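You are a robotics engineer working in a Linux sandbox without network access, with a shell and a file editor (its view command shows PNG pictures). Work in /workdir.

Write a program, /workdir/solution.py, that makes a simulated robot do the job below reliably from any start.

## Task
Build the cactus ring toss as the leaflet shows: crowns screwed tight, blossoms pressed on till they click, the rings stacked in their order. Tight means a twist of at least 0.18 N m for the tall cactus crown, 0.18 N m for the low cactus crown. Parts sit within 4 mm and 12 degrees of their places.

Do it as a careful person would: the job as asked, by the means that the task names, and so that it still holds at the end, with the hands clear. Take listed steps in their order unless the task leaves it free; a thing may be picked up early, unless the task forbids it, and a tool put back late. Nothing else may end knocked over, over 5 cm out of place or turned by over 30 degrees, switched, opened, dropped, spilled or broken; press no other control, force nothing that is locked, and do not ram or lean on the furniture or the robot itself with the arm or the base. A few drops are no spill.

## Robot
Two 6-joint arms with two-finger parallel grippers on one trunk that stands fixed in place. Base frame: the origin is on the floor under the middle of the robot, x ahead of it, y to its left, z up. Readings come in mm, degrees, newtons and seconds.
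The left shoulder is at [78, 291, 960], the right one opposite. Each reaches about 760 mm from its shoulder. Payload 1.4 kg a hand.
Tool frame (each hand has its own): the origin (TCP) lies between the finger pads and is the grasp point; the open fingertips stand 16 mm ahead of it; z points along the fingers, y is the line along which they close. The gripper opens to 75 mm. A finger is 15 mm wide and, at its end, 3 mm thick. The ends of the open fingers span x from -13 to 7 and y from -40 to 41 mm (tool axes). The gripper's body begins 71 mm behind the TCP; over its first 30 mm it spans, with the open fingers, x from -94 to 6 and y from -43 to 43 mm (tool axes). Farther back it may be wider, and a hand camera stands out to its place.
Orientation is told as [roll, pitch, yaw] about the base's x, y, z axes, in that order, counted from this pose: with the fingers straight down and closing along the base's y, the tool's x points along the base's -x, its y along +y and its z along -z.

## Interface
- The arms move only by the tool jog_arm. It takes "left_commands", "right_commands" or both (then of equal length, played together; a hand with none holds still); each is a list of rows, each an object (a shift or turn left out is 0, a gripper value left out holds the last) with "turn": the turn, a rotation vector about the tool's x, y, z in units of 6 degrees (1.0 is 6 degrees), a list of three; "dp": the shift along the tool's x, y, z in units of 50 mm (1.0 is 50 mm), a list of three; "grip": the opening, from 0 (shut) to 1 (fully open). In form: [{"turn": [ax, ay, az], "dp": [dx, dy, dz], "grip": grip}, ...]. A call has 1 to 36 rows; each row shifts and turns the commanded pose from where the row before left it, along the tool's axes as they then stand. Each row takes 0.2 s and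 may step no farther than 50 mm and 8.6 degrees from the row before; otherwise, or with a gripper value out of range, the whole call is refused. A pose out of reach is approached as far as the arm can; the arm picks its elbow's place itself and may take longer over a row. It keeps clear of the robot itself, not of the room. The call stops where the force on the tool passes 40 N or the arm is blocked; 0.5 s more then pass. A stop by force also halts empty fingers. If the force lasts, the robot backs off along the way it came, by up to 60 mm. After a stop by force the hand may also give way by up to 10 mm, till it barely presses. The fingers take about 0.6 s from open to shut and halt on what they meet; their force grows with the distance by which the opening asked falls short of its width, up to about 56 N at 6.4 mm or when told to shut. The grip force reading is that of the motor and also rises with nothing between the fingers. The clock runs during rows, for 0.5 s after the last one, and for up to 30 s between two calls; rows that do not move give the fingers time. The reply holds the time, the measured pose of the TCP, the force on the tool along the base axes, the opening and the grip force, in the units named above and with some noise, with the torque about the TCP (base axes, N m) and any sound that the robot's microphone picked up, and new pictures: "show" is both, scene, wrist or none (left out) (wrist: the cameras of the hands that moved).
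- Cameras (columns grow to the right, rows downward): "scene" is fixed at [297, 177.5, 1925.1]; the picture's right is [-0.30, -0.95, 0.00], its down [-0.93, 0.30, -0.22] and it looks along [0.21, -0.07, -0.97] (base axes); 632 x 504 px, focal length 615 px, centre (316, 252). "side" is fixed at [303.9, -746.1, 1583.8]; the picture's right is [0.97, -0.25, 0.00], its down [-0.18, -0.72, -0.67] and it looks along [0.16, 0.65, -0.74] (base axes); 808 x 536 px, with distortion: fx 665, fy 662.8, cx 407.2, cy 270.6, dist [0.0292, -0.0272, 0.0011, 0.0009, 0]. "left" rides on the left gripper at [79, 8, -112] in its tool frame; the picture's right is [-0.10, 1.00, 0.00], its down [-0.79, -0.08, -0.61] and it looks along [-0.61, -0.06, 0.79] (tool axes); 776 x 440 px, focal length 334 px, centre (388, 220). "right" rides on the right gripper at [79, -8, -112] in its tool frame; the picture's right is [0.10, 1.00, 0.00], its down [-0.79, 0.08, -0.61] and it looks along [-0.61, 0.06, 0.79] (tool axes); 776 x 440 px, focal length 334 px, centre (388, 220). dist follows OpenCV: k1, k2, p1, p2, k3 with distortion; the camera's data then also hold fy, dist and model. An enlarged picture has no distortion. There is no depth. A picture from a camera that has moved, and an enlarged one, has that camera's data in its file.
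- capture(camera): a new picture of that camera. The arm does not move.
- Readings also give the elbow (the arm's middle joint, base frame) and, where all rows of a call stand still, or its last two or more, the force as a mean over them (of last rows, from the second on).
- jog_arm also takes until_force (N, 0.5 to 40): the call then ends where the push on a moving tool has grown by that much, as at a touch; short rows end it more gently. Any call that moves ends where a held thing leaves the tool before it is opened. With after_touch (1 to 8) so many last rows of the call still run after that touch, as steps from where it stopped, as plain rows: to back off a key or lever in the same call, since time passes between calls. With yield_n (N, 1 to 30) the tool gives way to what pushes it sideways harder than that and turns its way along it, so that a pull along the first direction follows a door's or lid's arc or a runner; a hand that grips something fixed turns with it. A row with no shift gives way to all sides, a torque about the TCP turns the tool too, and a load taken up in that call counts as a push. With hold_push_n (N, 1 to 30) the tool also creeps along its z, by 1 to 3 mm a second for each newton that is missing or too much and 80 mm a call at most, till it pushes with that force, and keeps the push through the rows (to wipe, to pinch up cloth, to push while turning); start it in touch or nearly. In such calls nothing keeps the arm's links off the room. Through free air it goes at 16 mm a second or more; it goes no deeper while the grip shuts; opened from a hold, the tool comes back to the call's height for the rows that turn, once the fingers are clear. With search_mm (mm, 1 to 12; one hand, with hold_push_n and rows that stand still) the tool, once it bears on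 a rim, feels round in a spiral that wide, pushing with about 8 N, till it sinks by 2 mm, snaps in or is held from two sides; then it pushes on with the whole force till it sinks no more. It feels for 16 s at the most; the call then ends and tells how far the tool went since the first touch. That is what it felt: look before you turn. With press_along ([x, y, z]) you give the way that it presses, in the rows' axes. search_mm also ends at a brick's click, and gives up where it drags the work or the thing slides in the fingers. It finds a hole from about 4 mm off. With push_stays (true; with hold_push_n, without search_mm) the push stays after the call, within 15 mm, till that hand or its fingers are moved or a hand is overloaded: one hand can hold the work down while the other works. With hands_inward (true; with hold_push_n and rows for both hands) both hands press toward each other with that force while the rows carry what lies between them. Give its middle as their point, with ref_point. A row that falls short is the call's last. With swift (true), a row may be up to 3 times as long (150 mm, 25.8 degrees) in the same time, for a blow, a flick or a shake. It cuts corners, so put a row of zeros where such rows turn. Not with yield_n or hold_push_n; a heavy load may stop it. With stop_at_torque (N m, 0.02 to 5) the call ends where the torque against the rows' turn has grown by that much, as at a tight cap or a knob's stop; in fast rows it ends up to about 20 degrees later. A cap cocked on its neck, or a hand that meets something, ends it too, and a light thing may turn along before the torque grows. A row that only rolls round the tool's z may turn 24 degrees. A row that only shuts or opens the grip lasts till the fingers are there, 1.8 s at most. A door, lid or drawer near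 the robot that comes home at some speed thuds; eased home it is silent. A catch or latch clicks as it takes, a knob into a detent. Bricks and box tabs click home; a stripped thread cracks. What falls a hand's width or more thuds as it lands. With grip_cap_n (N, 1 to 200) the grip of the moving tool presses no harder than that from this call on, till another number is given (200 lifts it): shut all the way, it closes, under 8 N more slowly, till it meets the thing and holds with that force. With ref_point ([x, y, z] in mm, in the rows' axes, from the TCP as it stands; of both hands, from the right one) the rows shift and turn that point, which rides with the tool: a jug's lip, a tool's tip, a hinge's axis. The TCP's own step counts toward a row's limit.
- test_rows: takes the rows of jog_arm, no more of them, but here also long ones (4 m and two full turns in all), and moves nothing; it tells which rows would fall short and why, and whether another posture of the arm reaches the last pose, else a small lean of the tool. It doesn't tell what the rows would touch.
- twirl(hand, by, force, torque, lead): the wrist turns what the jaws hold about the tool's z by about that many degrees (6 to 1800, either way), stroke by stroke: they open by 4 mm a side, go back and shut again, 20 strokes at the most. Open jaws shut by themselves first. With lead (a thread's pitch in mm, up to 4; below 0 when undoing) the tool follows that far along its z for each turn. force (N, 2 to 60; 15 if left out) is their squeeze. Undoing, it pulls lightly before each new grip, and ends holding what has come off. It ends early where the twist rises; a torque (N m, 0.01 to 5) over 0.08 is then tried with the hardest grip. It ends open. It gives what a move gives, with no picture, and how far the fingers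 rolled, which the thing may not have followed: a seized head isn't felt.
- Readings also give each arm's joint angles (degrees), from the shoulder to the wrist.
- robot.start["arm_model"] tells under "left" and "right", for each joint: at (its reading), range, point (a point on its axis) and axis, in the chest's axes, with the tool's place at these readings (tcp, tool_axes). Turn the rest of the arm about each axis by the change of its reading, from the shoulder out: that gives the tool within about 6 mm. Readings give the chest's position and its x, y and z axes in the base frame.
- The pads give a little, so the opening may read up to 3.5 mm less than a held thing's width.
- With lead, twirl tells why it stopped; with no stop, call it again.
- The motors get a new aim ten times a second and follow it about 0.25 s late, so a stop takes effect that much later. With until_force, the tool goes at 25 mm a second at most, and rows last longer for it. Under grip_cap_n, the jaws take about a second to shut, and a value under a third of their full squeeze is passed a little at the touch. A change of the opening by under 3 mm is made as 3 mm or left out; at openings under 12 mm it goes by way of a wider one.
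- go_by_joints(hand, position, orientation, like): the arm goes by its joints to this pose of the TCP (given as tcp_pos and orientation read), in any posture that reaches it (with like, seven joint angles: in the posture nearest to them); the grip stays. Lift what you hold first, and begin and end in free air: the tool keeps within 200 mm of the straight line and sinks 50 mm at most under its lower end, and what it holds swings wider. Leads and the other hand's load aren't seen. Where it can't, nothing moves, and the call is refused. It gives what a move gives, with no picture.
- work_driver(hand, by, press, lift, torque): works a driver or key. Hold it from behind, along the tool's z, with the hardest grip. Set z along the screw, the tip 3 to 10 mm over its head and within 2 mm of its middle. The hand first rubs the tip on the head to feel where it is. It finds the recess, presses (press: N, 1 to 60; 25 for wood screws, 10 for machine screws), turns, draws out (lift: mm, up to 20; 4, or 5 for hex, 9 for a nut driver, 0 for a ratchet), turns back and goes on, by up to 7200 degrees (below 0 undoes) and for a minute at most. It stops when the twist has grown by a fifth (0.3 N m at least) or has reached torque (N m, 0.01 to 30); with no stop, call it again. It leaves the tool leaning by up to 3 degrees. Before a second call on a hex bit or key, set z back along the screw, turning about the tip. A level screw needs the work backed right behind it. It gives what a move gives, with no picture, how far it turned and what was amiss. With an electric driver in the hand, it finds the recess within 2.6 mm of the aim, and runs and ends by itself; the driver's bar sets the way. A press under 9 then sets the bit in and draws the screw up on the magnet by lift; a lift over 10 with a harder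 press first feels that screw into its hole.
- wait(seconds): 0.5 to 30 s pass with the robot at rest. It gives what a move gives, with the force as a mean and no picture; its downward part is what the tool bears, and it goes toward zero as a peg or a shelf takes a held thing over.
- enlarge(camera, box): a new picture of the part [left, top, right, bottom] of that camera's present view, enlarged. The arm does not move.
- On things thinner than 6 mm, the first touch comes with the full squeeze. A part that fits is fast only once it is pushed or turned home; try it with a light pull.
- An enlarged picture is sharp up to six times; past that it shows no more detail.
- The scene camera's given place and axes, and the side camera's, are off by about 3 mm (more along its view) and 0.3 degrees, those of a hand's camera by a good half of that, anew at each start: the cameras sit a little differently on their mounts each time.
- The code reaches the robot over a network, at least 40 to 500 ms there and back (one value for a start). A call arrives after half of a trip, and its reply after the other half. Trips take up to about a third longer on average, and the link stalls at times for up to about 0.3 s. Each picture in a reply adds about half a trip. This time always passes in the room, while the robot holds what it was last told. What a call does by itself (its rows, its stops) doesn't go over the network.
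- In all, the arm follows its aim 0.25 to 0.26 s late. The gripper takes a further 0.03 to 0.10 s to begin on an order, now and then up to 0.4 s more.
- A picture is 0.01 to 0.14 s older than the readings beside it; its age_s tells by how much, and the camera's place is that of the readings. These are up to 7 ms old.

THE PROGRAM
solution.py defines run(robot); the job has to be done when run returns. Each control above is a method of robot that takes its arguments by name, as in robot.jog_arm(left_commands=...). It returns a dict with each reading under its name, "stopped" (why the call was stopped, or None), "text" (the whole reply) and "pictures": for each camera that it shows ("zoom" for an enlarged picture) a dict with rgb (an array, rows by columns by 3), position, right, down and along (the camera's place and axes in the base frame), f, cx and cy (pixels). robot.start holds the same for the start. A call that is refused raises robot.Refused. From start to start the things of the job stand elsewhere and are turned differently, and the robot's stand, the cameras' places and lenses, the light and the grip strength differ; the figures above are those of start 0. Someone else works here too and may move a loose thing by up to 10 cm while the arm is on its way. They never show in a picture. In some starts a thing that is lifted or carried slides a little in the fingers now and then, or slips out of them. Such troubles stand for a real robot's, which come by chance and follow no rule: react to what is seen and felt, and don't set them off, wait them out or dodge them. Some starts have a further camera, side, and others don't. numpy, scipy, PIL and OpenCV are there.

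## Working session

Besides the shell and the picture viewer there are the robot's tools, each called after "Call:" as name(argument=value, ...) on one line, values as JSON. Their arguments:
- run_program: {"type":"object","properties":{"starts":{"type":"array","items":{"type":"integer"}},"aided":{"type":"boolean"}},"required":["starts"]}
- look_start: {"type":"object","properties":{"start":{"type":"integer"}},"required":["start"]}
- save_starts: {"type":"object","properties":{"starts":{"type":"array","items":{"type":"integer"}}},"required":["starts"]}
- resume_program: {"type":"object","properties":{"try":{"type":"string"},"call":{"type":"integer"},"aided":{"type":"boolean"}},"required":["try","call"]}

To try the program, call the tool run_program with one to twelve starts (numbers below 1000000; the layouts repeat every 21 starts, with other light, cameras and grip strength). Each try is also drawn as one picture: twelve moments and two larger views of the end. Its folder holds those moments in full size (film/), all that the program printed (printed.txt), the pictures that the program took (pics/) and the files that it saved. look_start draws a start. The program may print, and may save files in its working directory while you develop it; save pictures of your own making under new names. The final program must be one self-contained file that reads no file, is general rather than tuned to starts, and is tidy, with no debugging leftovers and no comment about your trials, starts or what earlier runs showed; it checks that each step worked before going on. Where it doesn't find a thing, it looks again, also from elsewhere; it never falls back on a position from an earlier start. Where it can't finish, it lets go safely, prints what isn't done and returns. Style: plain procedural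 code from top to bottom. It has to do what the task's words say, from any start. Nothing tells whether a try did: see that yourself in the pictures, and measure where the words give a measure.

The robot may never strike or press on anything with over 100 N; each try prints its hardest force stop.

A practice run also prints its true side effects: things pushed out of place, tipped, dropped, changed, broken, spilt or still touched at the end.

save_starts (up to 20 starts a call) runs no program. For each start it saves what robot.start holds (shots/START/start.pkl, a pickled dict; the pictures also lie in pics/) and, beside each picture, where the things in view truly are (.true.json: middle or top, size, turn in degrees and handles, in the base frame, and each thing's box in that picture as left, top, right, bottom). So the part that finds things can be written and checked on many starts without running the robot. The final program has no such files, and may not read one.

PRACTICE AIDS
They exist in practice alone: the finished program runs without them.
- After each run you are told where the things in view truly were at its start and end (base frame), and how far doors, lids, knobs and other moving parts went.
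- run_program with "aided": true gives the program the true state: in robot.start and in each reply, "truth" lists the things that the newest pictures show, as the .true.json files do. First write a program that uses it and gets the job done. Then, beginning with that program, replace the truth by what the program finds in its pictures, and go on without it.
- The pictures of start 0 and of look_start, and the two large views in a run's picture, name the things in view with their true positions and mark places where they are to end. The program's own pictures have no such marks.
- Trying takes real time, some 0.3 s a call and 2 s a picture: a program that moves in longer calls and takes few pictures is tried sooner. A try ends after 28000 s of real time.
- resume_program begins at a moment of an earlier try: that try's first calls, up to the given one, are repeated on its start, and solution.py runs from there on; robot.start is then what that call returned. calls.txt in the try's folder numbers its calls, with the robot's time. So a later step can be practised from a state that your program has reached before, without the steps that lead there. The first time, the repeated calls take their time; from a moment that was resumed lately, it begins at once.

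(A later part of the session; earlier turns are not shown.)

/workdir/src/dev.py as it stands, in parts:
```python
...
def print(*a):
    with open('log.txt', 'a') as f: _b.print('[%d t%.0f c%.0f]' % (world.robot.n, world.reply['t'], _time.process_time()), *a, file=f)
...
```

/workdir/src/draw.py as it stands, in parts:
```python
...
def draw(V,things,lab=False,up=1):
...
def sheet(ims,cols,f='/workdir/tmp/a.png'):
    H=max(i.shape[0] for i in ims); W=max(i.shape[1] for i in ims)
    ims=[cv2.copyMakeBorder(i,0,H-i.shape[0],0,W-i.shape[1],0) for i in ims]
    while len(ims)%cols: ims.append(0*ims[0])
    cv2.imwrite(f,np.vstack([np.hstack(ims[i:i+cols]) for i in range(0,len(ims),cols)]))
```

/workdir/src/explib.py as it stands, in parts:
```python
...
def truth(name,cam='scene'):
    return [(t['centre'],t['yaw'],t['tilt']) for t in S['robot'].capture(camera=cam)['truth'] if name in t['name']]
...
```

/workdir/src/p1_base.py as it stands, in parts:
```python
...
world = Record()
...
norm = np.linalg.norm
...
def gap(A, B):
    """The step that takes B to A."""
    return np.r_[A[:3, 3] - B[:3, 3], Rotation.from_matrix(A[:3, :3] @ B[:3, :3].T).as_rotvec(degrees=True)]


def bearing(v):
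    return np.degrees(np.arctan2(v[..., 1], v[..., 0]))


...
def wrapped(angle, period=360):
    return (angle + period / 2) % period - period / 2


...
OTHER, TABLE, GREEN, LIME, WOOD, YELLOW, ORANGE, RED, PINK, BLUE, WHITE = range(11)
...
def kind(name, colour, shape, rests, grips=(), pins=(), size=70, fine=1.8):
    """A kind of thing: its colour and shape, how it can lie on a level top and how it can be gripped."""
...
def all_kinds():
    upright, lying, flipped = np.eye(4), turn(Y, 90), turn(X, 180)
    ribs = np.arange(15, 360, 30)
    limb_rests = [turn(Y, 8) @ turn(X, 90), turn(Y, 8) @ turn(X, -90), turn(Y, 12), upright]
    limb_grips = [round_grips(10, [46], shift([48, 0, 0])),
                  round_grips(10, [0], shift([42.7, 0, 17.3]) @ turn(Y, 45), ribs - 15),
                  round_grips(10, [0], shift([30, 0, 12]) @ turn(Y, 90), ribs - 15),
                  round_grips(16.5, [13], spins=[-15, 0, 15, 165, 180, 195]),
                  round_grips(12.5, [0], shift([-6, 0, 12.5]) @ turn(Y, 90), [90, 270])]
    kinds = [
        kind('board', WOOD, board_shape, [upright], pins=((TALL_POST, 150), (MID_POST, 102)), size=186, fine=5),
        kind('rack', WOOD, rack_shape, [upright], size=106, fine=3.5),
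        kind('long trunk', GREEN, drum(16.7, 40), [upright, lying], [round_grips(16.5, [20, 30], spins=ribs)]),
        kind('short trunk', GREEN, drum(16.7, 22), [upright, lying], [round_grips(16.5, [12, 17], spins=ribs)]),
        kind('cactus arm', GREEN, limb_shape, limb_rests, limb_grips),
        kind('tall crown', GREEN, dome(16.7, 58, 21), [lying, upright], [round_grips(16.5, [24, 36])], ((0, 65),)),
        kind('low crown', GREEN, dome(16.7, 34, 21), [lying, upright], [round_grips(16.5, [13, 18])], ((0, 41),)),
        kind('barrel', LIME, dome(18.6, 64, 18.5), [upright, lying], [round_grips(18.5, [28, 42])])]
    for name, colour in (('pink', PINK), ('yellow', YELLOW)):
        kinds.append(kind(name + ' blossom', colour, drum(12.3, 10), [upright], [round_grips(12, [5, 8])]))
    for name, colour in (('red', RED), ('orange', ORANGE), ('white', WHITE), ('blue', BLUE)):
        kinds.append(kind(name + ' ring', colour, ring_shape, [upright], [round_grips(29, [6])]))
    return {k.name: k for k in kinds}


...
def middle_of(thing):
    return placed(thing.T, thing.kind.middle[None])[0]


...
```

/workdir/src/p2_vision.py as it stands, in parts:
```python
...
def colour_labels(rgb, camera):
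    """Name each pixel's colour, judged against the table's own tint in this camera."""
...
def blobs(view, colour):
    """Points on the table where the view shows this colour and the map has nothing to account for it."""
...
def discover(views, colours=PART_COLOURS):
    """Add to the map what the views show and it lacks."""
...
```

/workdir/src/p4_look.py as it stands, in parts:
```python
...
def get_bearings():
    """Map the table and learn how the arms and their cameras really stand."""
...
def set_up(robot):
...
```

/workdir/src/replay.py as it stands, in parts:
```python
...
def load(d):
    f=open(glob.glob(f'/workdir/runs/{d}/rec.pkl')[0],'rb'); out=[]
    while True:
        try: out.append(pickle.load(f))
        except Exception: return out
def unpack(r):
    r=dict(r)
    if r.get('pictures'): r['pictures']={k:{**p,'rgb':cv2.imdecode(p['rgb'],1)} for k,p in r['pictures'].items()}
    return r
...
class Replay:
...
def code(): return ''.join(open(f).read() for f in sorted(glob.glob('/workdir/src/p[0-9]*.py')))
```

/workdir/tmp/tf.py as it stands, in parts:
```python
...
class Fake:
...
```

```bash
cd /workdir; cat tmp/lay.py; cat tmp/tf.py; for s in 0 2 3 4 5 6 14 15 16 17; do echo == $s; cut -c1-400 runs/017_start$s/log.txt | tail -4; done; ls runs/017_start0 shots/0 shots/0/pics
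```

```text
import json,glob,numpy as np
def things(s): return list({(t['name'],tuple(t['centre'])):t for f in glob.glob(f'shots/{s}/pics/*.true.json') for t in json.load(open(f))['things']}.values())
if __name__=='__main__':
  import matplotlib; matplotlib.use('Agg')
# kinematic fake robot: start picture for scene, no real pictures
import sys; sys.path.insert(0,'src'); from replay import *
exec(code())
class Fake:
    class Refused(Exception): pass
    def __init__(s,start): s.start=start; s.r={k:v for k,v in start.items() if k!='pictures'}; s.T={h:read_pose(start,h) for h in('left','right')}; s.t=0
    def jog_arm(s,**kw):
        for h in s.T:
            for row in kw.get(h+'_commands',[]):
                M=shift(np.array(row.get('dp',[0,0,0]))*50.); M[:3,:3]=Rotation.from_rotvec(np.array(row.get('turn',[0,0,0]))*6,degrees=True).as_matrix()
                assert norm(row.get('dp',[0]))<=1 and norm(row.get('turn',[0]))<=8.6/6,row
                s.T[h]=s.T[h]@M; s.t+=.2
                if 'grip' in row: s.r[h+'_opening']=row['grip']*75
            s.r[h+'_tcp_pos']=s.T[h][:3,3]; s.r[h+'_orientation']=Rotation.from_matrix((s.T[h]@DOWN)[:3,:3]).as_euler('xyz',degrees=True)
        s.t+=.7; s.r['t']=s.t; return dict(s.r)
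if __name__=='__main__':
  sys.path.insert(0,'tmp'); from lay import things as truth
  for s in range(20):
    R=Fake(pickle.load(open(f'shots/{s}/start.pkl','rb'))); set_up(R); t0=time.time()
    for a in world.arms: park(a)
    b=[t for t in truth(s) if 'board' in t['name']][0]; world.board=new_thing(KINDS['board'],shift([*b['centre'][:2],720])@turn(Z,b['yaw']),LEVEL); world.things=[world.board]; world.back=world.board.T[:2,3]+[70,0]
    hand_view=lambda arm:arm.q
    V=[look_about(a) for a in world.arms]; print(s,len(V[0]),len(V[1]),'t',round(R.t),'cpu %.1f'%(time.time()-t0),'minz',min(tool_at(world.arms[0],q)[2,3] for q in V[0]).round())
    if s in(4,16): print(np.array(V[0]))
== 0
[45 t100 c65] left [ 0.2  0.9 -0.4  0.4 -0.1 -1.4] [16.8  1.9 -5.2  0.  -0.7  0. ] [ 0.2  1.9 -0.3  0.1  0.3 -0.1]
[45 t100 c65] right [-0.2  1.3 -0.2  2.  -0.7  3.3] [26.9 -4.5 -2.8 -0.3 -0.9  0. ] [ 0.7  0.3 -1.5 -0.2  0.2  0. ]
[45 t100 c65] 716.9440899495519 board:0.90 rack:0.84 lowcrow:0.76 lowcrow:0.98 cactusa:0.96 cactusa:0.97 cactusa:0.96 lowcrow:0.72 lowcrow:0.83 barrel:0.91 yellowb:0.76 oranger:0.98 redring:0.98 pinkblo:0.88 bluerin:0.98 whiteri:0.91 longtru:0.82 lowcrow:0.92
== 2
  File "solution.py", line 1065, in get_bearings
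    raise Trouble('the board is not to be seen')
<run_path>.Trouble: the board is not to be seen

== 3
[49 t96 c78] left [-0.4  0.4 -0.2  1.7 -1.  -1.3] [ 3.6 -1.5  4.1 -0.1 -0.7  0. ] [ 0.1  1.  -0.6  0.2  0.3 -0. ]
[49 t96 c78] right [-0.3  0.5 -0.8  5.2 -0.9 -2.8] [16.1 -5.5  4.7 -0.4 -0.4  0. ] [-1.  -1.8 -1.2 -0.1  0.3  0. ]
[49 t96 c78] 729.2173739605265 board:0.85 cactusa:0.97 tallcro:0.93 lowcrow:0.80 lowcrow:0.93 cactusa:0.98 barrel:0.87 yellowb:0.84 oranger:0.98 redring:0.99 pinkblo:0.93 bluerin:0.99 whiteri:0.85 longtru:0.91 cactusa:0.84 longtru:0.91 rack:0.61
== 4
[44 t95 c59] left [ 0.7  0.7 -0.3 -1.6  1.9 -0.9] [ 4.3  5.4  3.2  0.2 -0.5  0. ] [ 1.2  1.9 -1.   0.1  0.  -0.1]
[44 t95 c59] right [ 0.   0.4  0.2 -0.9  0.3  1.2] [ 9.8  0.2  0.6 -0.1 -0.9  0. ] [-0.1 -0.7 -0.4 -0.2  0.2  0. ]
[44 t95 c59] 721.4448094977703 board:0.90 rack:0.86 lowcrow:0.96 tallcro:0.98 cactusa:0.81 cactusa:0.96 longtru:0.90 cactusa:0.97 lowcrow:0.86 barrel:0.92 yellowb:0.80 oranger:0.97 redring:0.98 pinkblo:0.85 bluerin:0.98 whiteri:0.88 longtru:0.92
== 5
[47 t96 c65] left [-0.6 -0.9  1.4 -2.8 -2.3 -1. ] [ 2.4 -6.1 -5.1  0.1 -1.3  0. ] [ 1.2 -0.1 -1.6  0.1  0.  -0. ]
[47 t96 c65] right [ 0.7  0.3  0.   1.1  1.9 -0.8] [17.7 -3.8 -1.2  0.  -0.8  0. ] [-0.4 -1.  -1.1 -0.1  0.1  0. ]
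[47 t96 c65] 721.6380629340878 board:0.90 rack:0.86 tallcro:0.94 shorttr:0.85 longtru:0.91 lowcrow:0.87 cactusa:0.95 cactusa:0.95 lowcrow:0.80 cactusa:0.94 barrel:0.85 yellowb:0.81 oranger:0.97 redring:0.98 pinkblo:0.89 bluerin:0.97 whiteri:0.91
== 6
[47 t95 c68] left [-0.4  0.4  0.2 -2.1  0.5 -0.9] [-6.9  3.2 -5.4  0.1 -1.   0. ] [-0.6  0.2 -0.1  0.3  0.2 -0. ]
[47 t95 c68] right [-0.9  0.7 -0.5  1.  -1.   1.7] [ 1.4 -2.5 -3.7 -0.2 -0.5  0. ] [-2.2  0.4  1.1 -0.1  0.   0. ]
[47 t95 c68] 716.3301700876808 board:0.90 rack:0.81 cactusa:0.96 lowcrow:0.97 tallcro:0.94 cactusa:0.96 lowcrow:0.74 barrel:0.89 yellowb:0.87 oranger:0.98 redring:0.99 pinkblo:0.92 bluerin:0.98 whiteri:0.91 longtru:0.86 longtru:0.91 cactusa:0.73
== 14
[45 t91 c63] left [ 0.1  0.4  0.1  0.1 -0.1 -1. ] [16.5  1.2  1.1  0.3 -0.9  0. ] [ 0.9  0.9 -0.5  0.1  0.2 -0. ]
[45 t91 c63] right [-0.1 -0.   0.1 -2.7 -0.2  1.7] [ 5.3 -4.2  1.9  0.1 -0.8  0. ] [ 1.  -1.1 -0.4 -0.1  0.1  0. ]
[45 t91 c63] 722.8556051483024 board:0.89 rack:0.87 lowcrow:0.82 tallcro:0.98 cactusa:0.96 cactusa:0.97 cactusa:0.96 lowcrow:0.96 longtru:0.91 barrel:0.97 yellowb:0.84 oranger:0.98 redring:0.98 pinkblo:0.81 bluerin:0.99 whiteri:0.95 lowcrow:0.92
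== 15
[44 t101 c81] left [ 0.4  0.4  0.2  4.1  1.2 -1. ] [ 24.    1.5 -10.2   0.3  -0.9   0. ] [-0.9  0.7  1.5  0.1  0.2 -0. ]
[44 t101 c81] right [ 0.1  0.7 -0.1 -2.2  0.3  2.4] [-3.3 -3.9 -5.5 -0.2 -1.1  0. ] [-0.1 -1.3 -0.2 -0.1  0.2  0.1]
[44 t101 c81] 713.8327700054509 board:0.88 rack:0.77 lowcrow:0.95 tallcro:0.93 cactusa:0.96 cactusa:0.86 shorttr:0.75 shorttr:0.87 longtru:0.92 barrel:0.86 yellowb:0.86 oranger:0.98 redring:0.97 pinkblo:0.89 bluerin:0.98 whiteri:0.90 longtru:0.92 cactusa:0.62 cactusa:0.55
== 16
[55 t109 c77] left [-0.3  0.  -0.3  0.1 -0.4  0.4] [ 4.5 -1.3 -1.6 -0.1 -0.5  0. ] [-0.1  0.8  0.5  0.   0.1 -0. ]
[55 t109 c77] right [ 0.6  0.2  0.2 -2.9  2.  -1.4] [-5.6  3.7 -0.7 -0.1 -0.9  0. ] [-0.6 -0.3 -0.4  0.   0.1  0. ]
[55 t109 c77] 721.3210048425343 board:0.90 rack:0.83 lowcrow:0.78 cactusa:0.95 tallcro:0.98 cactusa:0.97 lowcrow:0.98 shorttr:0.86 lowcrow:0.76 longtru:0.92 barrel:0.89 yellowb:0.86 oranger:0.98 redring:0.98 pinkblo:0.87 bluerin:0.98 whiteri:0.90 cactusa:0.96
== 17
[43 t88 c61] left [-0.2  0.9 -0.5  4.2 -0.5 -2.1] [29.   3.4 -5.2  0.2 -1.   0. ] [-0.5  0.9  0.7  0.2  0.2 -0. ]
[43 t88 c61] right [-0.1  0.3 -0.3 -2.   0.8  1.8] [ 0.3 -0.5 -1.3  0.1 -1.   0. ] [ 1.1  0.3 -0.9  0.1  0.2  0. ]
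[43 t88 c61] 721.5581133346482 rack:0.86 board:0.80 tallcro:0.93 shorttr:0.91 cactusa:0.96 lowcrow:0.83 cactusa:0.86 cactusa:0.91 lowcrow:0.97 barrel:0.89 yellowb:0.87 oranger:0.98 redring:0.98 pinkblo:0.91 bluerin:0.98 whiteri:0.88 longtru:0.89
runs/017_start0:
calls.txt
film
film.png
log.txt
pics
printed.txt
rec.pkl
solution.py

shots/0:
pics
start.pkl

shots/0/pics:
000_left.json
000_left.png
000_left.true.json
000_right.json
000_right.png
000_right.true.json
000_scene.json
000_scene.png
000_scene.true.json
000_side.json
000_side.png
000_side.true.json
```

```bash
cd /workdir; python - <<'E'
import json
print(json.dumps(json.load(open('shots/0/pics/000_scene.true.json')))[:2500])
E
cat > tmp/r1.py <<'E'
import sys; sys.path[:0]=['src','tmp']; from replay import *; from lay import things as truth
exec(code()); exec(open('src/draw.py').read())
s=int(sys.argv[1]); R=Replay('017_start%d'%s); set_up(R)
ALL=[]
_h=hand_view; _s=scene_view
def hand_view(a): v=_h(a); ALL.append(v); return v
def scene_view(p=None): v=_s(p); ALL.append(v); return v
t0=time.time()
try: get_bearings()
except (End,Trouble) as e: print('END',e)
print(time.time()-t0,len(ALL))
tr=truth(s)
for t in world.things:
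    m=middle_of(t); b=min(tr,key=lambda u:norm(np.array(u['centre'][:2])-m[:2]))
    print('%-14s %.2f'%(t.kind.name,t.score),m,'|',b['name'],m-b['centre'])
sheet([draw(v,world.things) for v in ALL if v.camera=='scene'][:6],3,'tmp/a.png')
sheet([draw(v,world.things) for v in ALL if v.camera!='scene'][:6],2,'tmp/b.png')
E
python tmp/r1.py 0
```

```text
{"time_s": 0.0, "things": [{"name": "game board", "centre": [676.0, 37.0, 795.0], "size": [360.0, 124.0, 150.0], "yaw": 90.0, "tilt": 0, "foot_top_z": [720.0, 870.0], "box": [232, 137, 410, 237]}, {"name": "long trunk piece", "centre": [446.0, 243.0, 740.0], "size": [34.0, 34.0, 40.0], "yaw": -173.0, "tilt": 0, "foot_top_z": [720.0, 760.0], "box": [246, 314, 265, 334]}, {"name": "cactus arm", "centre": [799.0, 462.0, 734.0], "size": [75.0, 34.0, 62.0], "yaw": -84.0, "tilt": 90, "foot_top_z": [712.0, 756.0], "box": [86, 173, 122, 212]}, {"name": "short trunk piece", "centre": [491.0, 64.0, 731.0], "size": [34.0, 34.0, 22.0], "yaw": 107.0, "tilt": 0, "foot_top_z": [720.0, 742.0], "box": [329, 266, 346, 281]}, {"name": "cactus arm", "centre": [491.0, 256.0, 734.0], "size": [75.0, 34.0, 62.0], "yaw": -90.0, "tilt": 90, "foot_top_z": [712.0, 756.0], "box": [221, 289, 265, 316]}, {"name": "long trunk piece", "centre": [539.0, -124.0, 740.0], "size": [34.0, 34.0, 40.0], "yaw": 43.0, "tilt": 0, "foot_top_z": [720.0, 760.0], "box": [410, 213, 430, 235]}, {"name": "cactus arm", "centre": [794.0, 346.0, 734.0], "size": [75.0, 34.0, 62.0], "yaw": -89.0, "tilt": 90, "foot_top_z": [712.0, 756.0], "box": [142, 160, 178, 197]}, {"name": "barrel cactus", "centre": [463.0, 326.0, 752.0], "size": [38.0, 38.0, 64.0], "yaw": -50.0, "tilt": 0, "foot_top_z": [720.0, 784.0], "box": [200, 318, 224, 340]}, {"name": "toss ring", "centre": [560.0, -292.0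, 725.0], "size": [58.0, 58.0, 11.0], "yaw": 24.0, "tilt": 0, "foot_top_z": [720.0, 731.0], "box": [477, 178, 507, 206]}, {"name": "toss ring", "centre": [455.0, -96.0, 725.0], "size": [58.0, 58.0, 11.0], "yaw": -5.0, "tilt": 0, "foot_top_z": [720.0, 731.0], "box": [405, 254, 434, 284]}, {"name": "toss ring", "centre": [654.0, -247.0, 725.0], "size": [58.0, 58.0, 11.0], "yaw": -5.0, "tilt": 0, "foot_top_z": [720.0, 731.0], "box": [441, 143, 470, 171]}, {"name": "toss ring", "centre": [713.0, -388.0, 725.0], "size": [58.0, 58.0, 11.0], "yaw": -103.0, "tilt": 0, "foot_top_z": [720.0, 731.0], "box": [494, 99, 522, 126]}, {"name": "tall cactus crown", "centre": [415.0, 74.0, 737.0], "size": [34.0, 34.0, 65.0], "yaw": -10.0, "tilt": 90, "foot_top_z": [720.0, 754.0], "box": [340, 303, 363, 322]}, {"name": "cactus blossom", "centre": [454.0, -364.0, 727.0], "size": [25.0, 24.0, 14.0], "yaw": -98.0, "tilt": 0, "foot_top_z": [720.0, 734.0], "box": [538, 223, 552, 236]}, {"name": "low cactus crown", "centre": [558.0, -7.0, 737.0], "size": [34.0
47.88233017921448 27
board          0.90 [696.9  37.1 785.1] | game board [20.9  0.1 -9.9]
rack           0.84 [661.5 306.4 736.8] | cactus arm [-132.5  -39.6    2.8]
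low crown      0.76 [ 559.5 -126.5  739. ] | long trunk piece [20.5 -2.5 -1. ]
low crown      0.98 [575.3  -4.7 732.6] | low cactus crown [17.3  2.3 -4.4]
cactus arm     0.96 [509.  257.5 730.1] | cactus arm [18.   1.5 -3.9]
cactus arm     0.97 [820.  465.2 732. ] | cactus arm [21.   3.2 -2. ]
cactus arm     0.96 [814.8 348.4 731.8] | cactus arm [20.8  2.4 -2.2]
low crown      0.72 [510.3  64.5 730.8] | short trunk piece [19.3  0.5 -0.2]
low crown      0.83 [467.2 245.8 734.7] | long trunk piece [21.2  2.8 -5.3]
barrel         0.91 [481.5 328.3 747.6] | barrel cactus [18.5  2.3 -4.4]
yellow blossom 0.76 [ 437.7 -234.1  722. ] | cactus blossom [18.7 -1.1 -5. ]
orange ring    0.98 [473.6 -96.4 720.8] | toss ring [18.6 -0.4 -4.2]
red ring       0.98 [ 579.5 -293.2  721.2] | toss ring [19.5 -1.2 -3.8]
pink blossom   0.88 [ 473.  -366.   721.8] | cactus blossom [19.  -2.  -5.2]
blue ring      0.98 [ 734.6 -391.2  721.9] | toss ring [21.6 -3.2 -3.1]
white ring     0.91 [ 674.8 -248.5  721.9] | toss ring [20.8 -1.5 -3.1]
long trunk     0.82 [430.5  63.  732.5] | tall cactus crown [ 15.5 -11.   -4.5]
low crown      0.92 [435.1  82.8 732.6] | tall cactus crown [20.1  8.8 -4.4]
```

View /workdir/tmp/a.png

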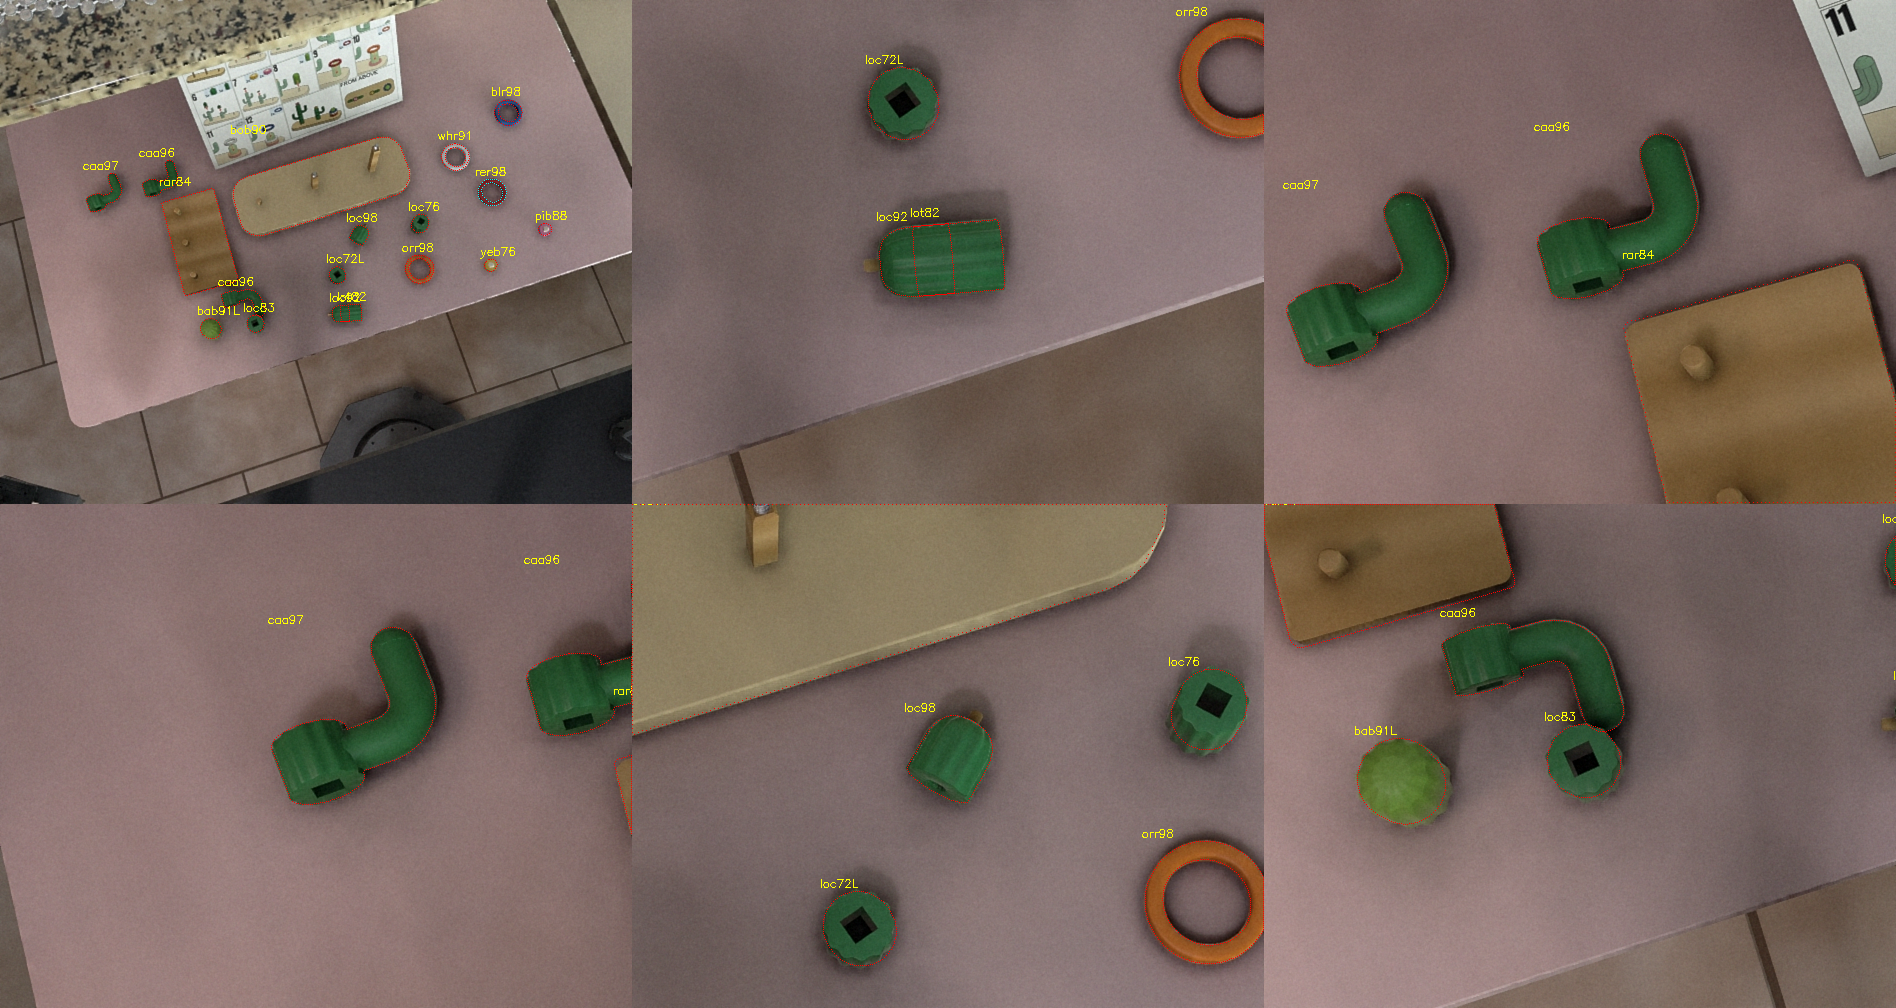

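View /workdir/tmp/b.png

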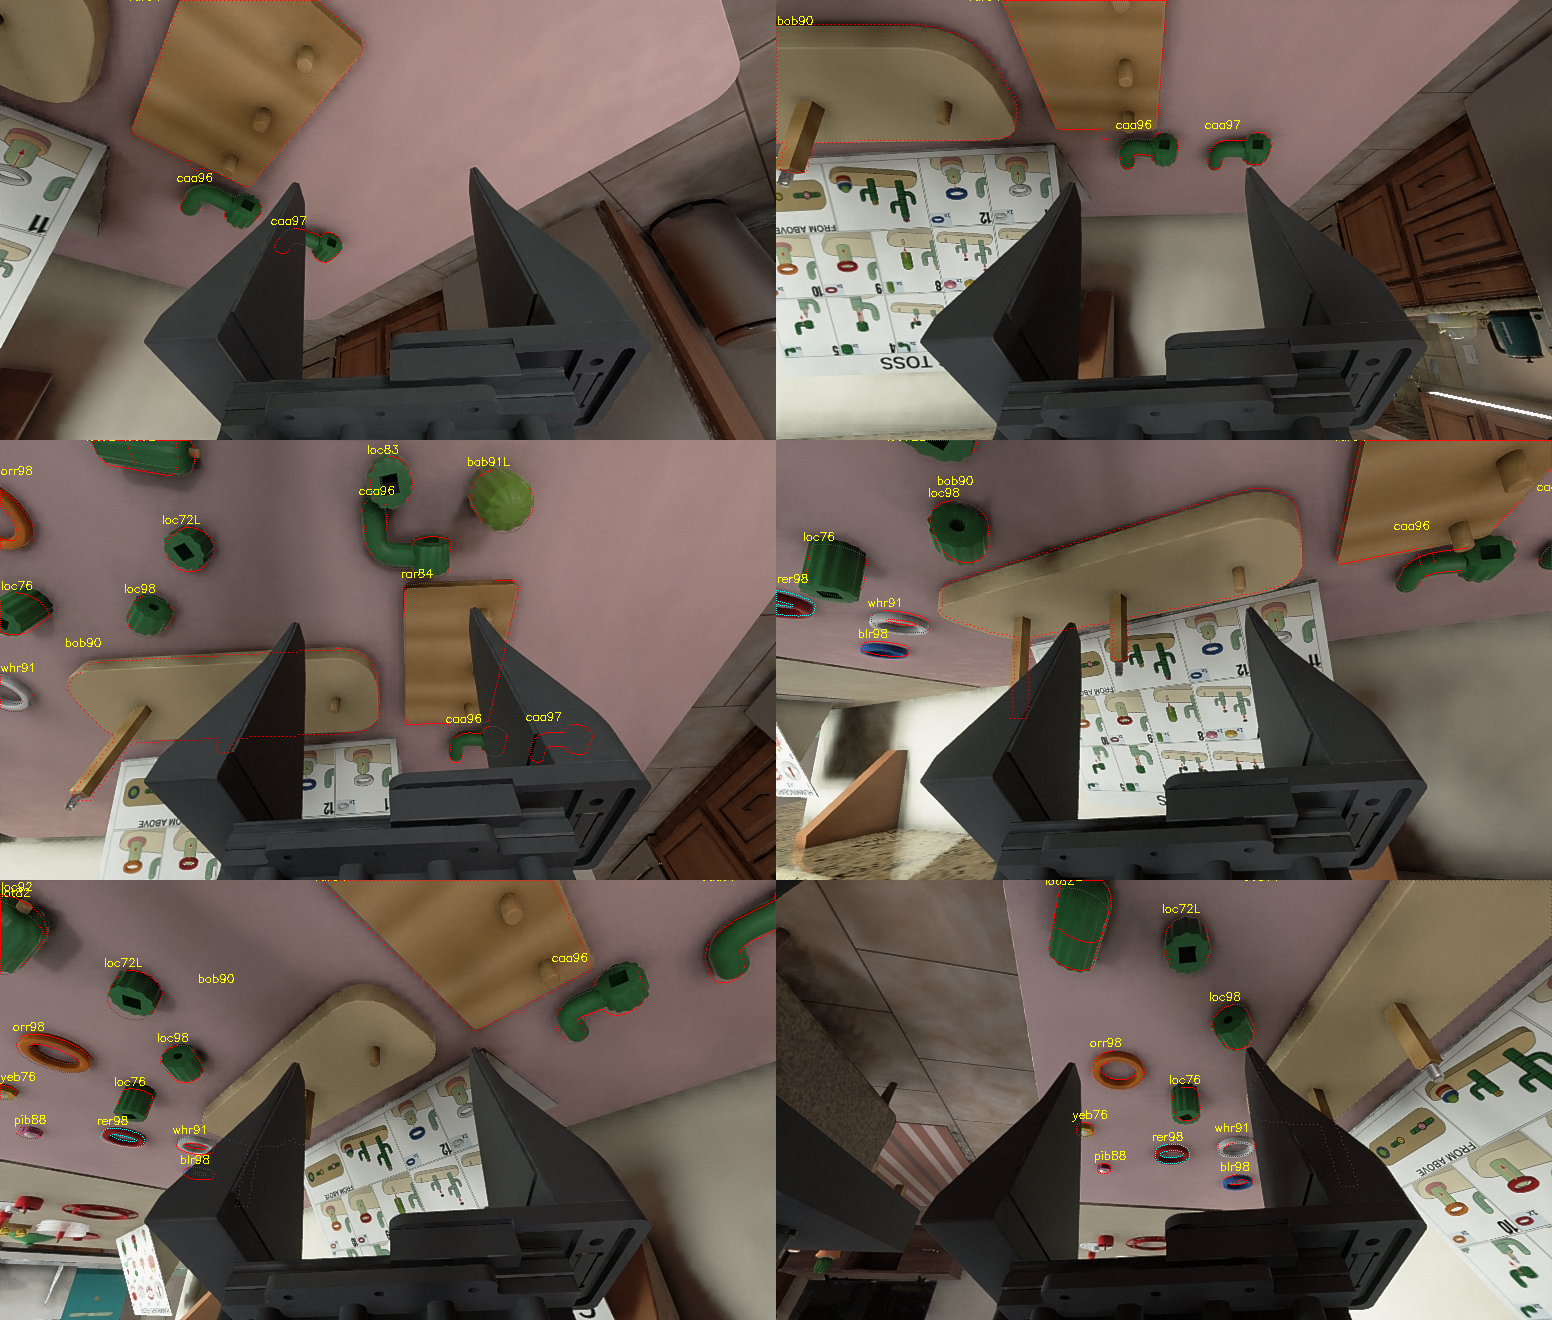

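```bash
cd /workdir; cat > tmp/loose.py <<'E'
import sys; sys.path[:0]=['src','tmp']; from replay import *; from lay import things as truth
exec(code()); exec(open('src/draw.py').read())
src=open('tmp/tf.py').read(); exec(src[src.index('class Fake'):src.index("if __name__")])
class Loose(Fake):
    def __init__(s,d):
        L=load(d); Fake.__init__(s,unpack(L[0][2])); s.cap={}; s.zoom=[]; s.n=0
        for n,kw,r in L[1:]:
            if n=='capture': s.cap.setdefault(kw['camera'],[]).append(r)
            if n=='enlarge': s.zoom.append((np.array(kw['box']),r))
    def capture(s,camera):
        c=s.cap[camera]; return unpack(c.pop(0) if len(c)>1 else c[0])
    def enlarge(s,camera,box): return unpack(min(s.zoom,key=lambda z:norm(z[0]-box))[1])
ALL=[]
_h=hand_view; _s=scene_view
def hand_view(a): v=_h(a); ALL.append(v); return v
def scene_view(p=None): v=_s(p); ALL.append(v); return v
NAMES={'game board':'board','long trunk piece':'long trunk','short trunk piece':'short trunk','cactus arm':'cactus arm','barrel cactus':'barrel','tall cactus crown':'tall crown','low cactus crown':'low crown','toss ring':'ring','cactus blossom':'blossom'}
def check(s,verbose=False):
    tr=truth(s%21); parts=[t for t in world.things if t.kind.colour!=WOOD]; M=np.array([middle_of(t) for t in parts]); C=np.array([u['centre'] for u in tr])
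    near=lambda M:norm(M[:,None,:2]-C[None,:,:2],axis=2).argmin(1)
    off=np.median(M-C[near(M)],axis=0); j=near(M-off); bad=[]
    good=np.array([NAMES.get(tr[k]['name'],'?') in t.kind.name and 'arm' not in t.kind.name and 'crown' not in t.kind.name for t,k in zip(parts,j)])
    A=M[good]-M[good].mean(0); B=C[j][good]-C[j][good].mean(0)
    sc=(A[:,:2]**2).sum()**.5/(B[:,:2]**2).sum()**.5; rot=np.degrees(np.arctan2((B[:,0]*A[:,1]-B[:,1]*A[:,0]).sum(),(A*B)[:,:2].sum()))
    for t,k,m in zip(parts,j,M):
        if NAMES.get(tr[k]['name'],'?') not in t.kind.name or norm(m-off-C[k])>14: bad.append('%s(%.2f)!=%s'%(t.kind.name,t.score,tr[k]['name']))
        if verbose: print('%-14s %.2f'%(t.kind.name,t.score),m,tr[k]['name'],m-off-C[k])
    miss=[u['name'] for k,u in enumerate(tr) if k not in j and u['name'] in NAMES and 'board' not in u['name']]
    b=[u for u in tr if 'board' in u['name']][0]
    print(s,'off',off,'scale %.4f rot %.2f'%(sc,rot),'yaw %.1f'%wrapped(bearing(world.board.T[:3,0])-b['yaw']),'n',len(parts),'dups',len(j)-len(set(j)),'rack',sum(t.kind.name=='rack' for t in world.things),bad,'MISS',miss,'low',[(t.kind.name,round(t.score,2)) for t in world.things if t.score<.85])
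E
cat > tmp/r2.py <<'E'
exec(open('tmp/loose.py').read())
for s in map(int,sys.argv[1:]):
    ALL.clear(); R=Loose('017_start%d'%s); set_up(R); t0=time.time()
    try: get_bearings()
    except (End,Trouble) as e: print('END',e)
    else:
        check(s)
        for arm in world.arms: print('   ',arm.offsets, gap(arm.base, arm.shoulder), gap(arm.mount, arm.given_mount),'%.0fs'%(time.time()-t0))
if len(sys.argv)==2:
    sheet([draw(v,world.things) for v in ALL if v.camera=='scene'][:6],3,'tmp/a.png')
    sheet([draw(v,world.things) for v in ALL if v.camera!='scene'][:6],2,'tmp/b.png')
E
cat > tmp/r3.py <<'E'
exec(open('tmp/loose.py').read())
R=Loose('017_start2'); set_up(R); v=scene_view()
print(blobs(v,WOOD))
discover([v],[WOOD]); print([(t.kind.name,t.score) for t in world.things])
sheet([draw(v,world.things),draw(v,[],True)],2)
E
python tmp/r3.py
```

```text
[array([ 614.7, -118.6,  732. ]), array([611. ,  42.6, 732. ]), array([524.9, 264.3, 732. ]), array([847.6, 155.4, 732. ]), array([867.4, 318.2, 732. ]), array([855.1, 444.1, 732. ]), array([ 808.7, -302.9,  732. ]), array([809.6, -49.3, 732. ]), array([632.3, 255. , 732. ]), array([ 448.8, -684.2,  732. ]), array([ 793.6, -467.5,  732. ]), array([794. , 381.6, 732. ])]
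[('rack', np.float64(0.9785503392416548))]
```

View /workdir/tmp/a.png

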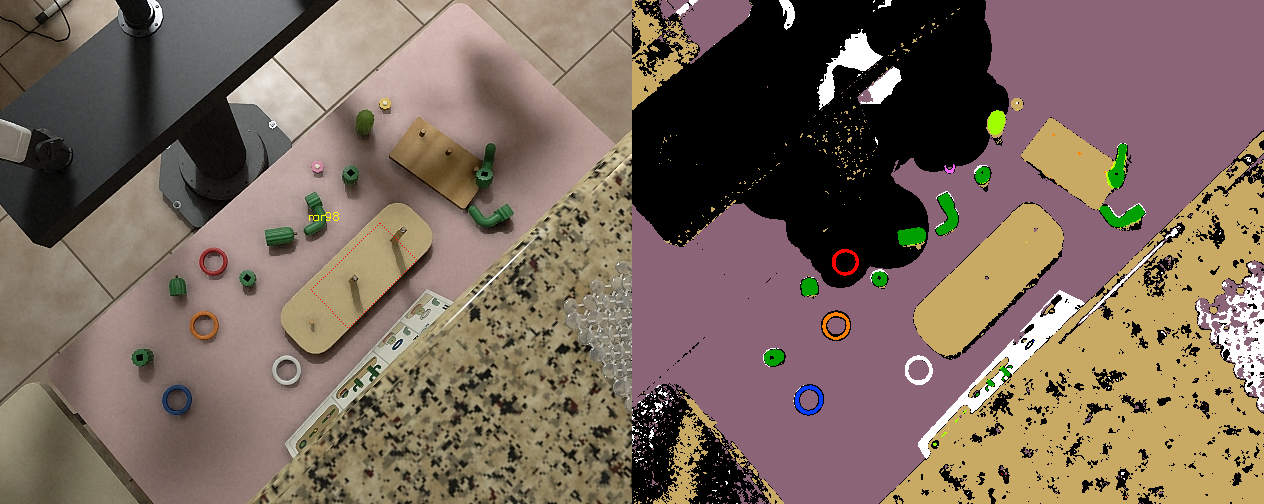

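```bash
cd /workdir; cat > tmp/r4.py <<'E'
exec(open('tmp/loose.py').read())
import json
for s in range(20):
    st=pickle.load(open(f'shots/{s}/start.pkl','rb')); world.tints={}
    out=[]
    for cam in ('scene','left','right'):
        rgb=st['pictures'][cam]['rgb']; lab=colour_labels(rgb,cam)
        if not world.tints[cam]: continue
        u0,v0=world.tints[cam][0]
        logs = np.log(cv2.GaussianBlur(rgb, (0, 0), 0.8).astype(np.float32) + 4)
        u, v, light = logs[..., 0] - logs[..., 1]-u0, logs[..., 2] - logs[..., 1]-v0, logs[..., 1]
        table=(lab==TABLE).astype('f4'); level=(cv2.blur(table * light, (61, 61)) + 0.05) / (cv2.blur(table, (61, 61)) + 0.01)
        S,H=np.hypot(u,v),np.degrees(np.arctan2(v,u))%360
        for t in json.load(open(f'shots/{s}/pics/000_{cam}.true.json'))['things']:
            if 'blossom' in t['name'] or 'board' in t['name']:
                l,tp,r,b=[max(0,int(x)) for x in t['box']]; sl=np.s_[tp:b+1,l:r+1]; m=(H[sl]>240)&(H[sl]<300)&(S[sl]>.25)&(light[sl]>3.5)
                if m.sum()>40 and (m.mean()>.25): out.append('%s%s H%.0f S%.2f/%.2f L%.2f/%.2f'%(cam[0],'B' if 'board' in t['name'] else 'Y',np.median(H[sl][m]),*np.percentile(S[sl][m],[50,90]),*np.percentile((light-level)[sl][m],[50,90])))
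    print(s,' | '.join(sorted(out,key=lambda o:o[1]!='Y')[:5]))
E
python tmp/r4.py
```

```text
0 sY H270 S0.50/0.68 L0.01/0.14 | lY H272 S0.71/1.20 L0.02/0.16 | rY H272 S0.65/1.13 L0.04/0.12 | sB H256 S0.27/0.30 L0.33/0.43 | lB H261 S0.27/0.32 L0.31/0.39
1 sY H271 S0.56/0.74 L0.07/0.16 | lY H272 S0.78/0.96 L0.07/0.11 | rY H272 S0.74/1.05 L0.08/0.14 | sB H257 S0.27/0.30 L0.31/0.40 | lB H262 S0.27/0.36 L0.28/0.52Traceback (most recent call last):
  File "/workdir/tmp/r4.py", line 16, in <module>
    l,tp,r,b=[max(0,int(x)) for x in t['box']]; sl=np.s_[tp:b+1,l:r+1]; m=(H[sl]>240)&(H[sl]<300)&(S[sl]>.25)&(light[sl]>3.5)
                                     ~^^^^^^^
KeyError: 'box'
```

```bash
cd /workdir; sed -i "s/if 'blossom' in t\['name'\] or 'board' in t\['name'\]:/if 'box' in t and ('blossom' in t['name'] or 'board' in t['name']):/" tmp/r4.py; python tmp/r4.py
```

```text
0 sY H270 S0.50/0.68 L0.01/0.14 | lY H272 S0.71/1.20 L0.02/0.16 | rY H272 S0.65/1.13 L0.04/0.12 | sB H256 S0.27/0.30 L0.33/0.43 | lB H261 S0.27/0.32 L0.31/0.39
1 sY H271 S0.56/0.74 L0.07/0.16 | lY H272 S0.78/0.96 L0.07/0.11 | rY H272 S0.74/1.05 L0.08/0.14 | sB H257 S0.27/0.30 L0.31/0.40 | lB H262 S0.27/0.36 L0.28/0.52
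2 sY H269 S0.42/0.51 L0.08/0.14 | lY H272 S0.90/1.19 L0.07/0.12 | sB H265 S0.29/0.42 L0.13/0.44 | lB H264 S0.30/0.45 L0.11/0.50 | rB H262 S0.28/0.40 L0.22/0.50
3 sY H275 S0.58/0.76 L0.03/0.12 | lY H275 S0.81/1.06 L0.03/0.07 | rY H275 S0.83/1.33 L-0.00/0.10 | sB H259 S0.26/0.27 L0.31/0.79
4 sY H273 S0.59/0.84 L0.10/0.20 | lY H273 S0.72/1.23 L0.03/0.15 | rY H272 S0.70/1.19 L0.02/0.20 | sB H260 S0.26/0.31 L0.33/0.46 | lB H261 S0.27/0.35 L0.30/0.48
5 lY H272 S0.58/1.03 L0.00/0.09 | rY H273 S0.67/0.93 L0.05/0.09 | sB H261 S0.27/0.30 L0.31/0.41 | lB H263 S0.28/0.37 L0.19/0.43 | rB H263 S0.27/0.32 L0.32/0.56
6 sY H272 S0.51/0.77 L0.04/0.14 | lY H272 S0.84/1.33 L0.04/0.14 | rY H272 S0.74/1.06 L0.03/0.15 | sB H263 S0.28/0.31 L0.31/0.59 | lB H262 S0.28/0.34 L0.33/0.64
7 sY H273 S0.51/0.82 L0.08/0.18 | lY H274 S0.90/1.18 L0.09/0.14 | rY H274 S0.97/1.36 L0.06/0.12 | lB H265 S0.27/0.33 L0.18/0.59 | rB H264 S0.28/0.35 L0.18/0.41
8 sY H271 S0.46/0.58 L0.16/0.25 | lY H270 S0.51/0.79 L-0.05/0.21 | rY H272 S0.78/1.12 L0.14/0.37 | sB H261 S0.27/0.31 L0.22/0.38 | lB H263 S0.30/0.39 L0.25/0.59
9 sY H273 S0.70/0.93 L0.06/0.15 | lY H274 S0.78/1.11 L0.04/0.14 | rY H274 S0.85/1.30 L-0.03/0.09 | sB H265 S0.32/0.36 L0.18/0.44 | lB H264 S0.29/0.36 L0.18/0.34
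10 sY H273 S0.55/0.74 L0.06/0.15 | lY H273 S0.76/1.11 L0.16/0.31 | rY H273 S0.81/1.14 L0.15/0.24 | sB H261 S0.27/0.29 L0.31/0.69 | lB H262 S0.28/0.36 L0.35/0.86
11 lY H272 S0.85/1.15 L0.06/0.11 | rY H247 S1.01/1.04 L-0.42/-0.37 | rY H272 S0.90/1.17 L0.07/0.11 | sB H263 S0.29/0.39 L0.21/0.41 | lB H263 S0.28/0.37 L0.18/0.33
12 sY H272 S0.52/0.72 L0.02/0.14 | lY H273 S0.77/1.07 L0.11/0.20 | rY H272 S0.50/0.76 L-0.13/0.08 | sB H259 S0.27/0.29 L0.21/0.41 | lB H260 S0.27/0.33 L0.18/0.85
13 lY H273 S0.86/1.14 L0.04/0.09 | rY H272 S0.79/1.10 L0.05/0.11 | sB H260 S0.27/0.30 L0.33/0.47 | lB H261 S0.27/0.31 L0.27/0.84 | rB H260 S0.27/0.33 L0.31/0.47
14 sY H271 S0.59/0.81 L0.11/0.19 | lY H272 S0.73/1.21 L0.04/0.17 | rY H272 S0.73/0.95 L0.09/0.18 | sB H260 S0.27/0.29 L0.24/0.32 | rB H262 S0.27/0.32 L0.19/0.33
15 sY H273 S0.55/0.72 L0.06/0.15 | rY H273 S0.64/1.02 L0.03/0.10 | sB H264 S0.27/0.36 L0.19/0.45 | lB H262 S0.27/0.37 L0.20/0.67 | rB H262 S0.27/0.35 L0.23/0.41
16 sY H273 S0.54/0.71 L0.14/0.29 | lY H273 S0.96/1.10 L0.10/0.17 | rY H273 S0.99/1.16 L0.10/0.18 | lB H262 S0.27/0.32 L0.25/0.56 | rB H263 S0.28/0.45 L0.16/0.45
17 sY H273 S0.54/0.71 L0.05/0.12 | rY H273 S0.99/1.28 L0.04/0.11 | sB H260 S0.26/0.31 L0.41/0.60 | rB H262 S0.27/0.33 L0.33/0.52
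18 sY H272 S0.43/0.60 L0.13/0.23 | lY H272 S0.76/1.19 L0.08/0.17 | rY H272 S0.87/1.20 L0.09/0.13 | sB H270 S0.31/0.39 L0.13/0.41 | lB H265 S0.29/0.41 L0.24/0.52
19 sY H273 S0.50/0.67 L0.04/0.15 | lY H273 S0.59/1.02 L0.02/0.10 | rY H273 S0.64/0.98 L0.04/0.11 | sB H262 S0.26/0.27 L0.35/0.60 | lB H262 S0.28/0.36 L0.38/0.51
```

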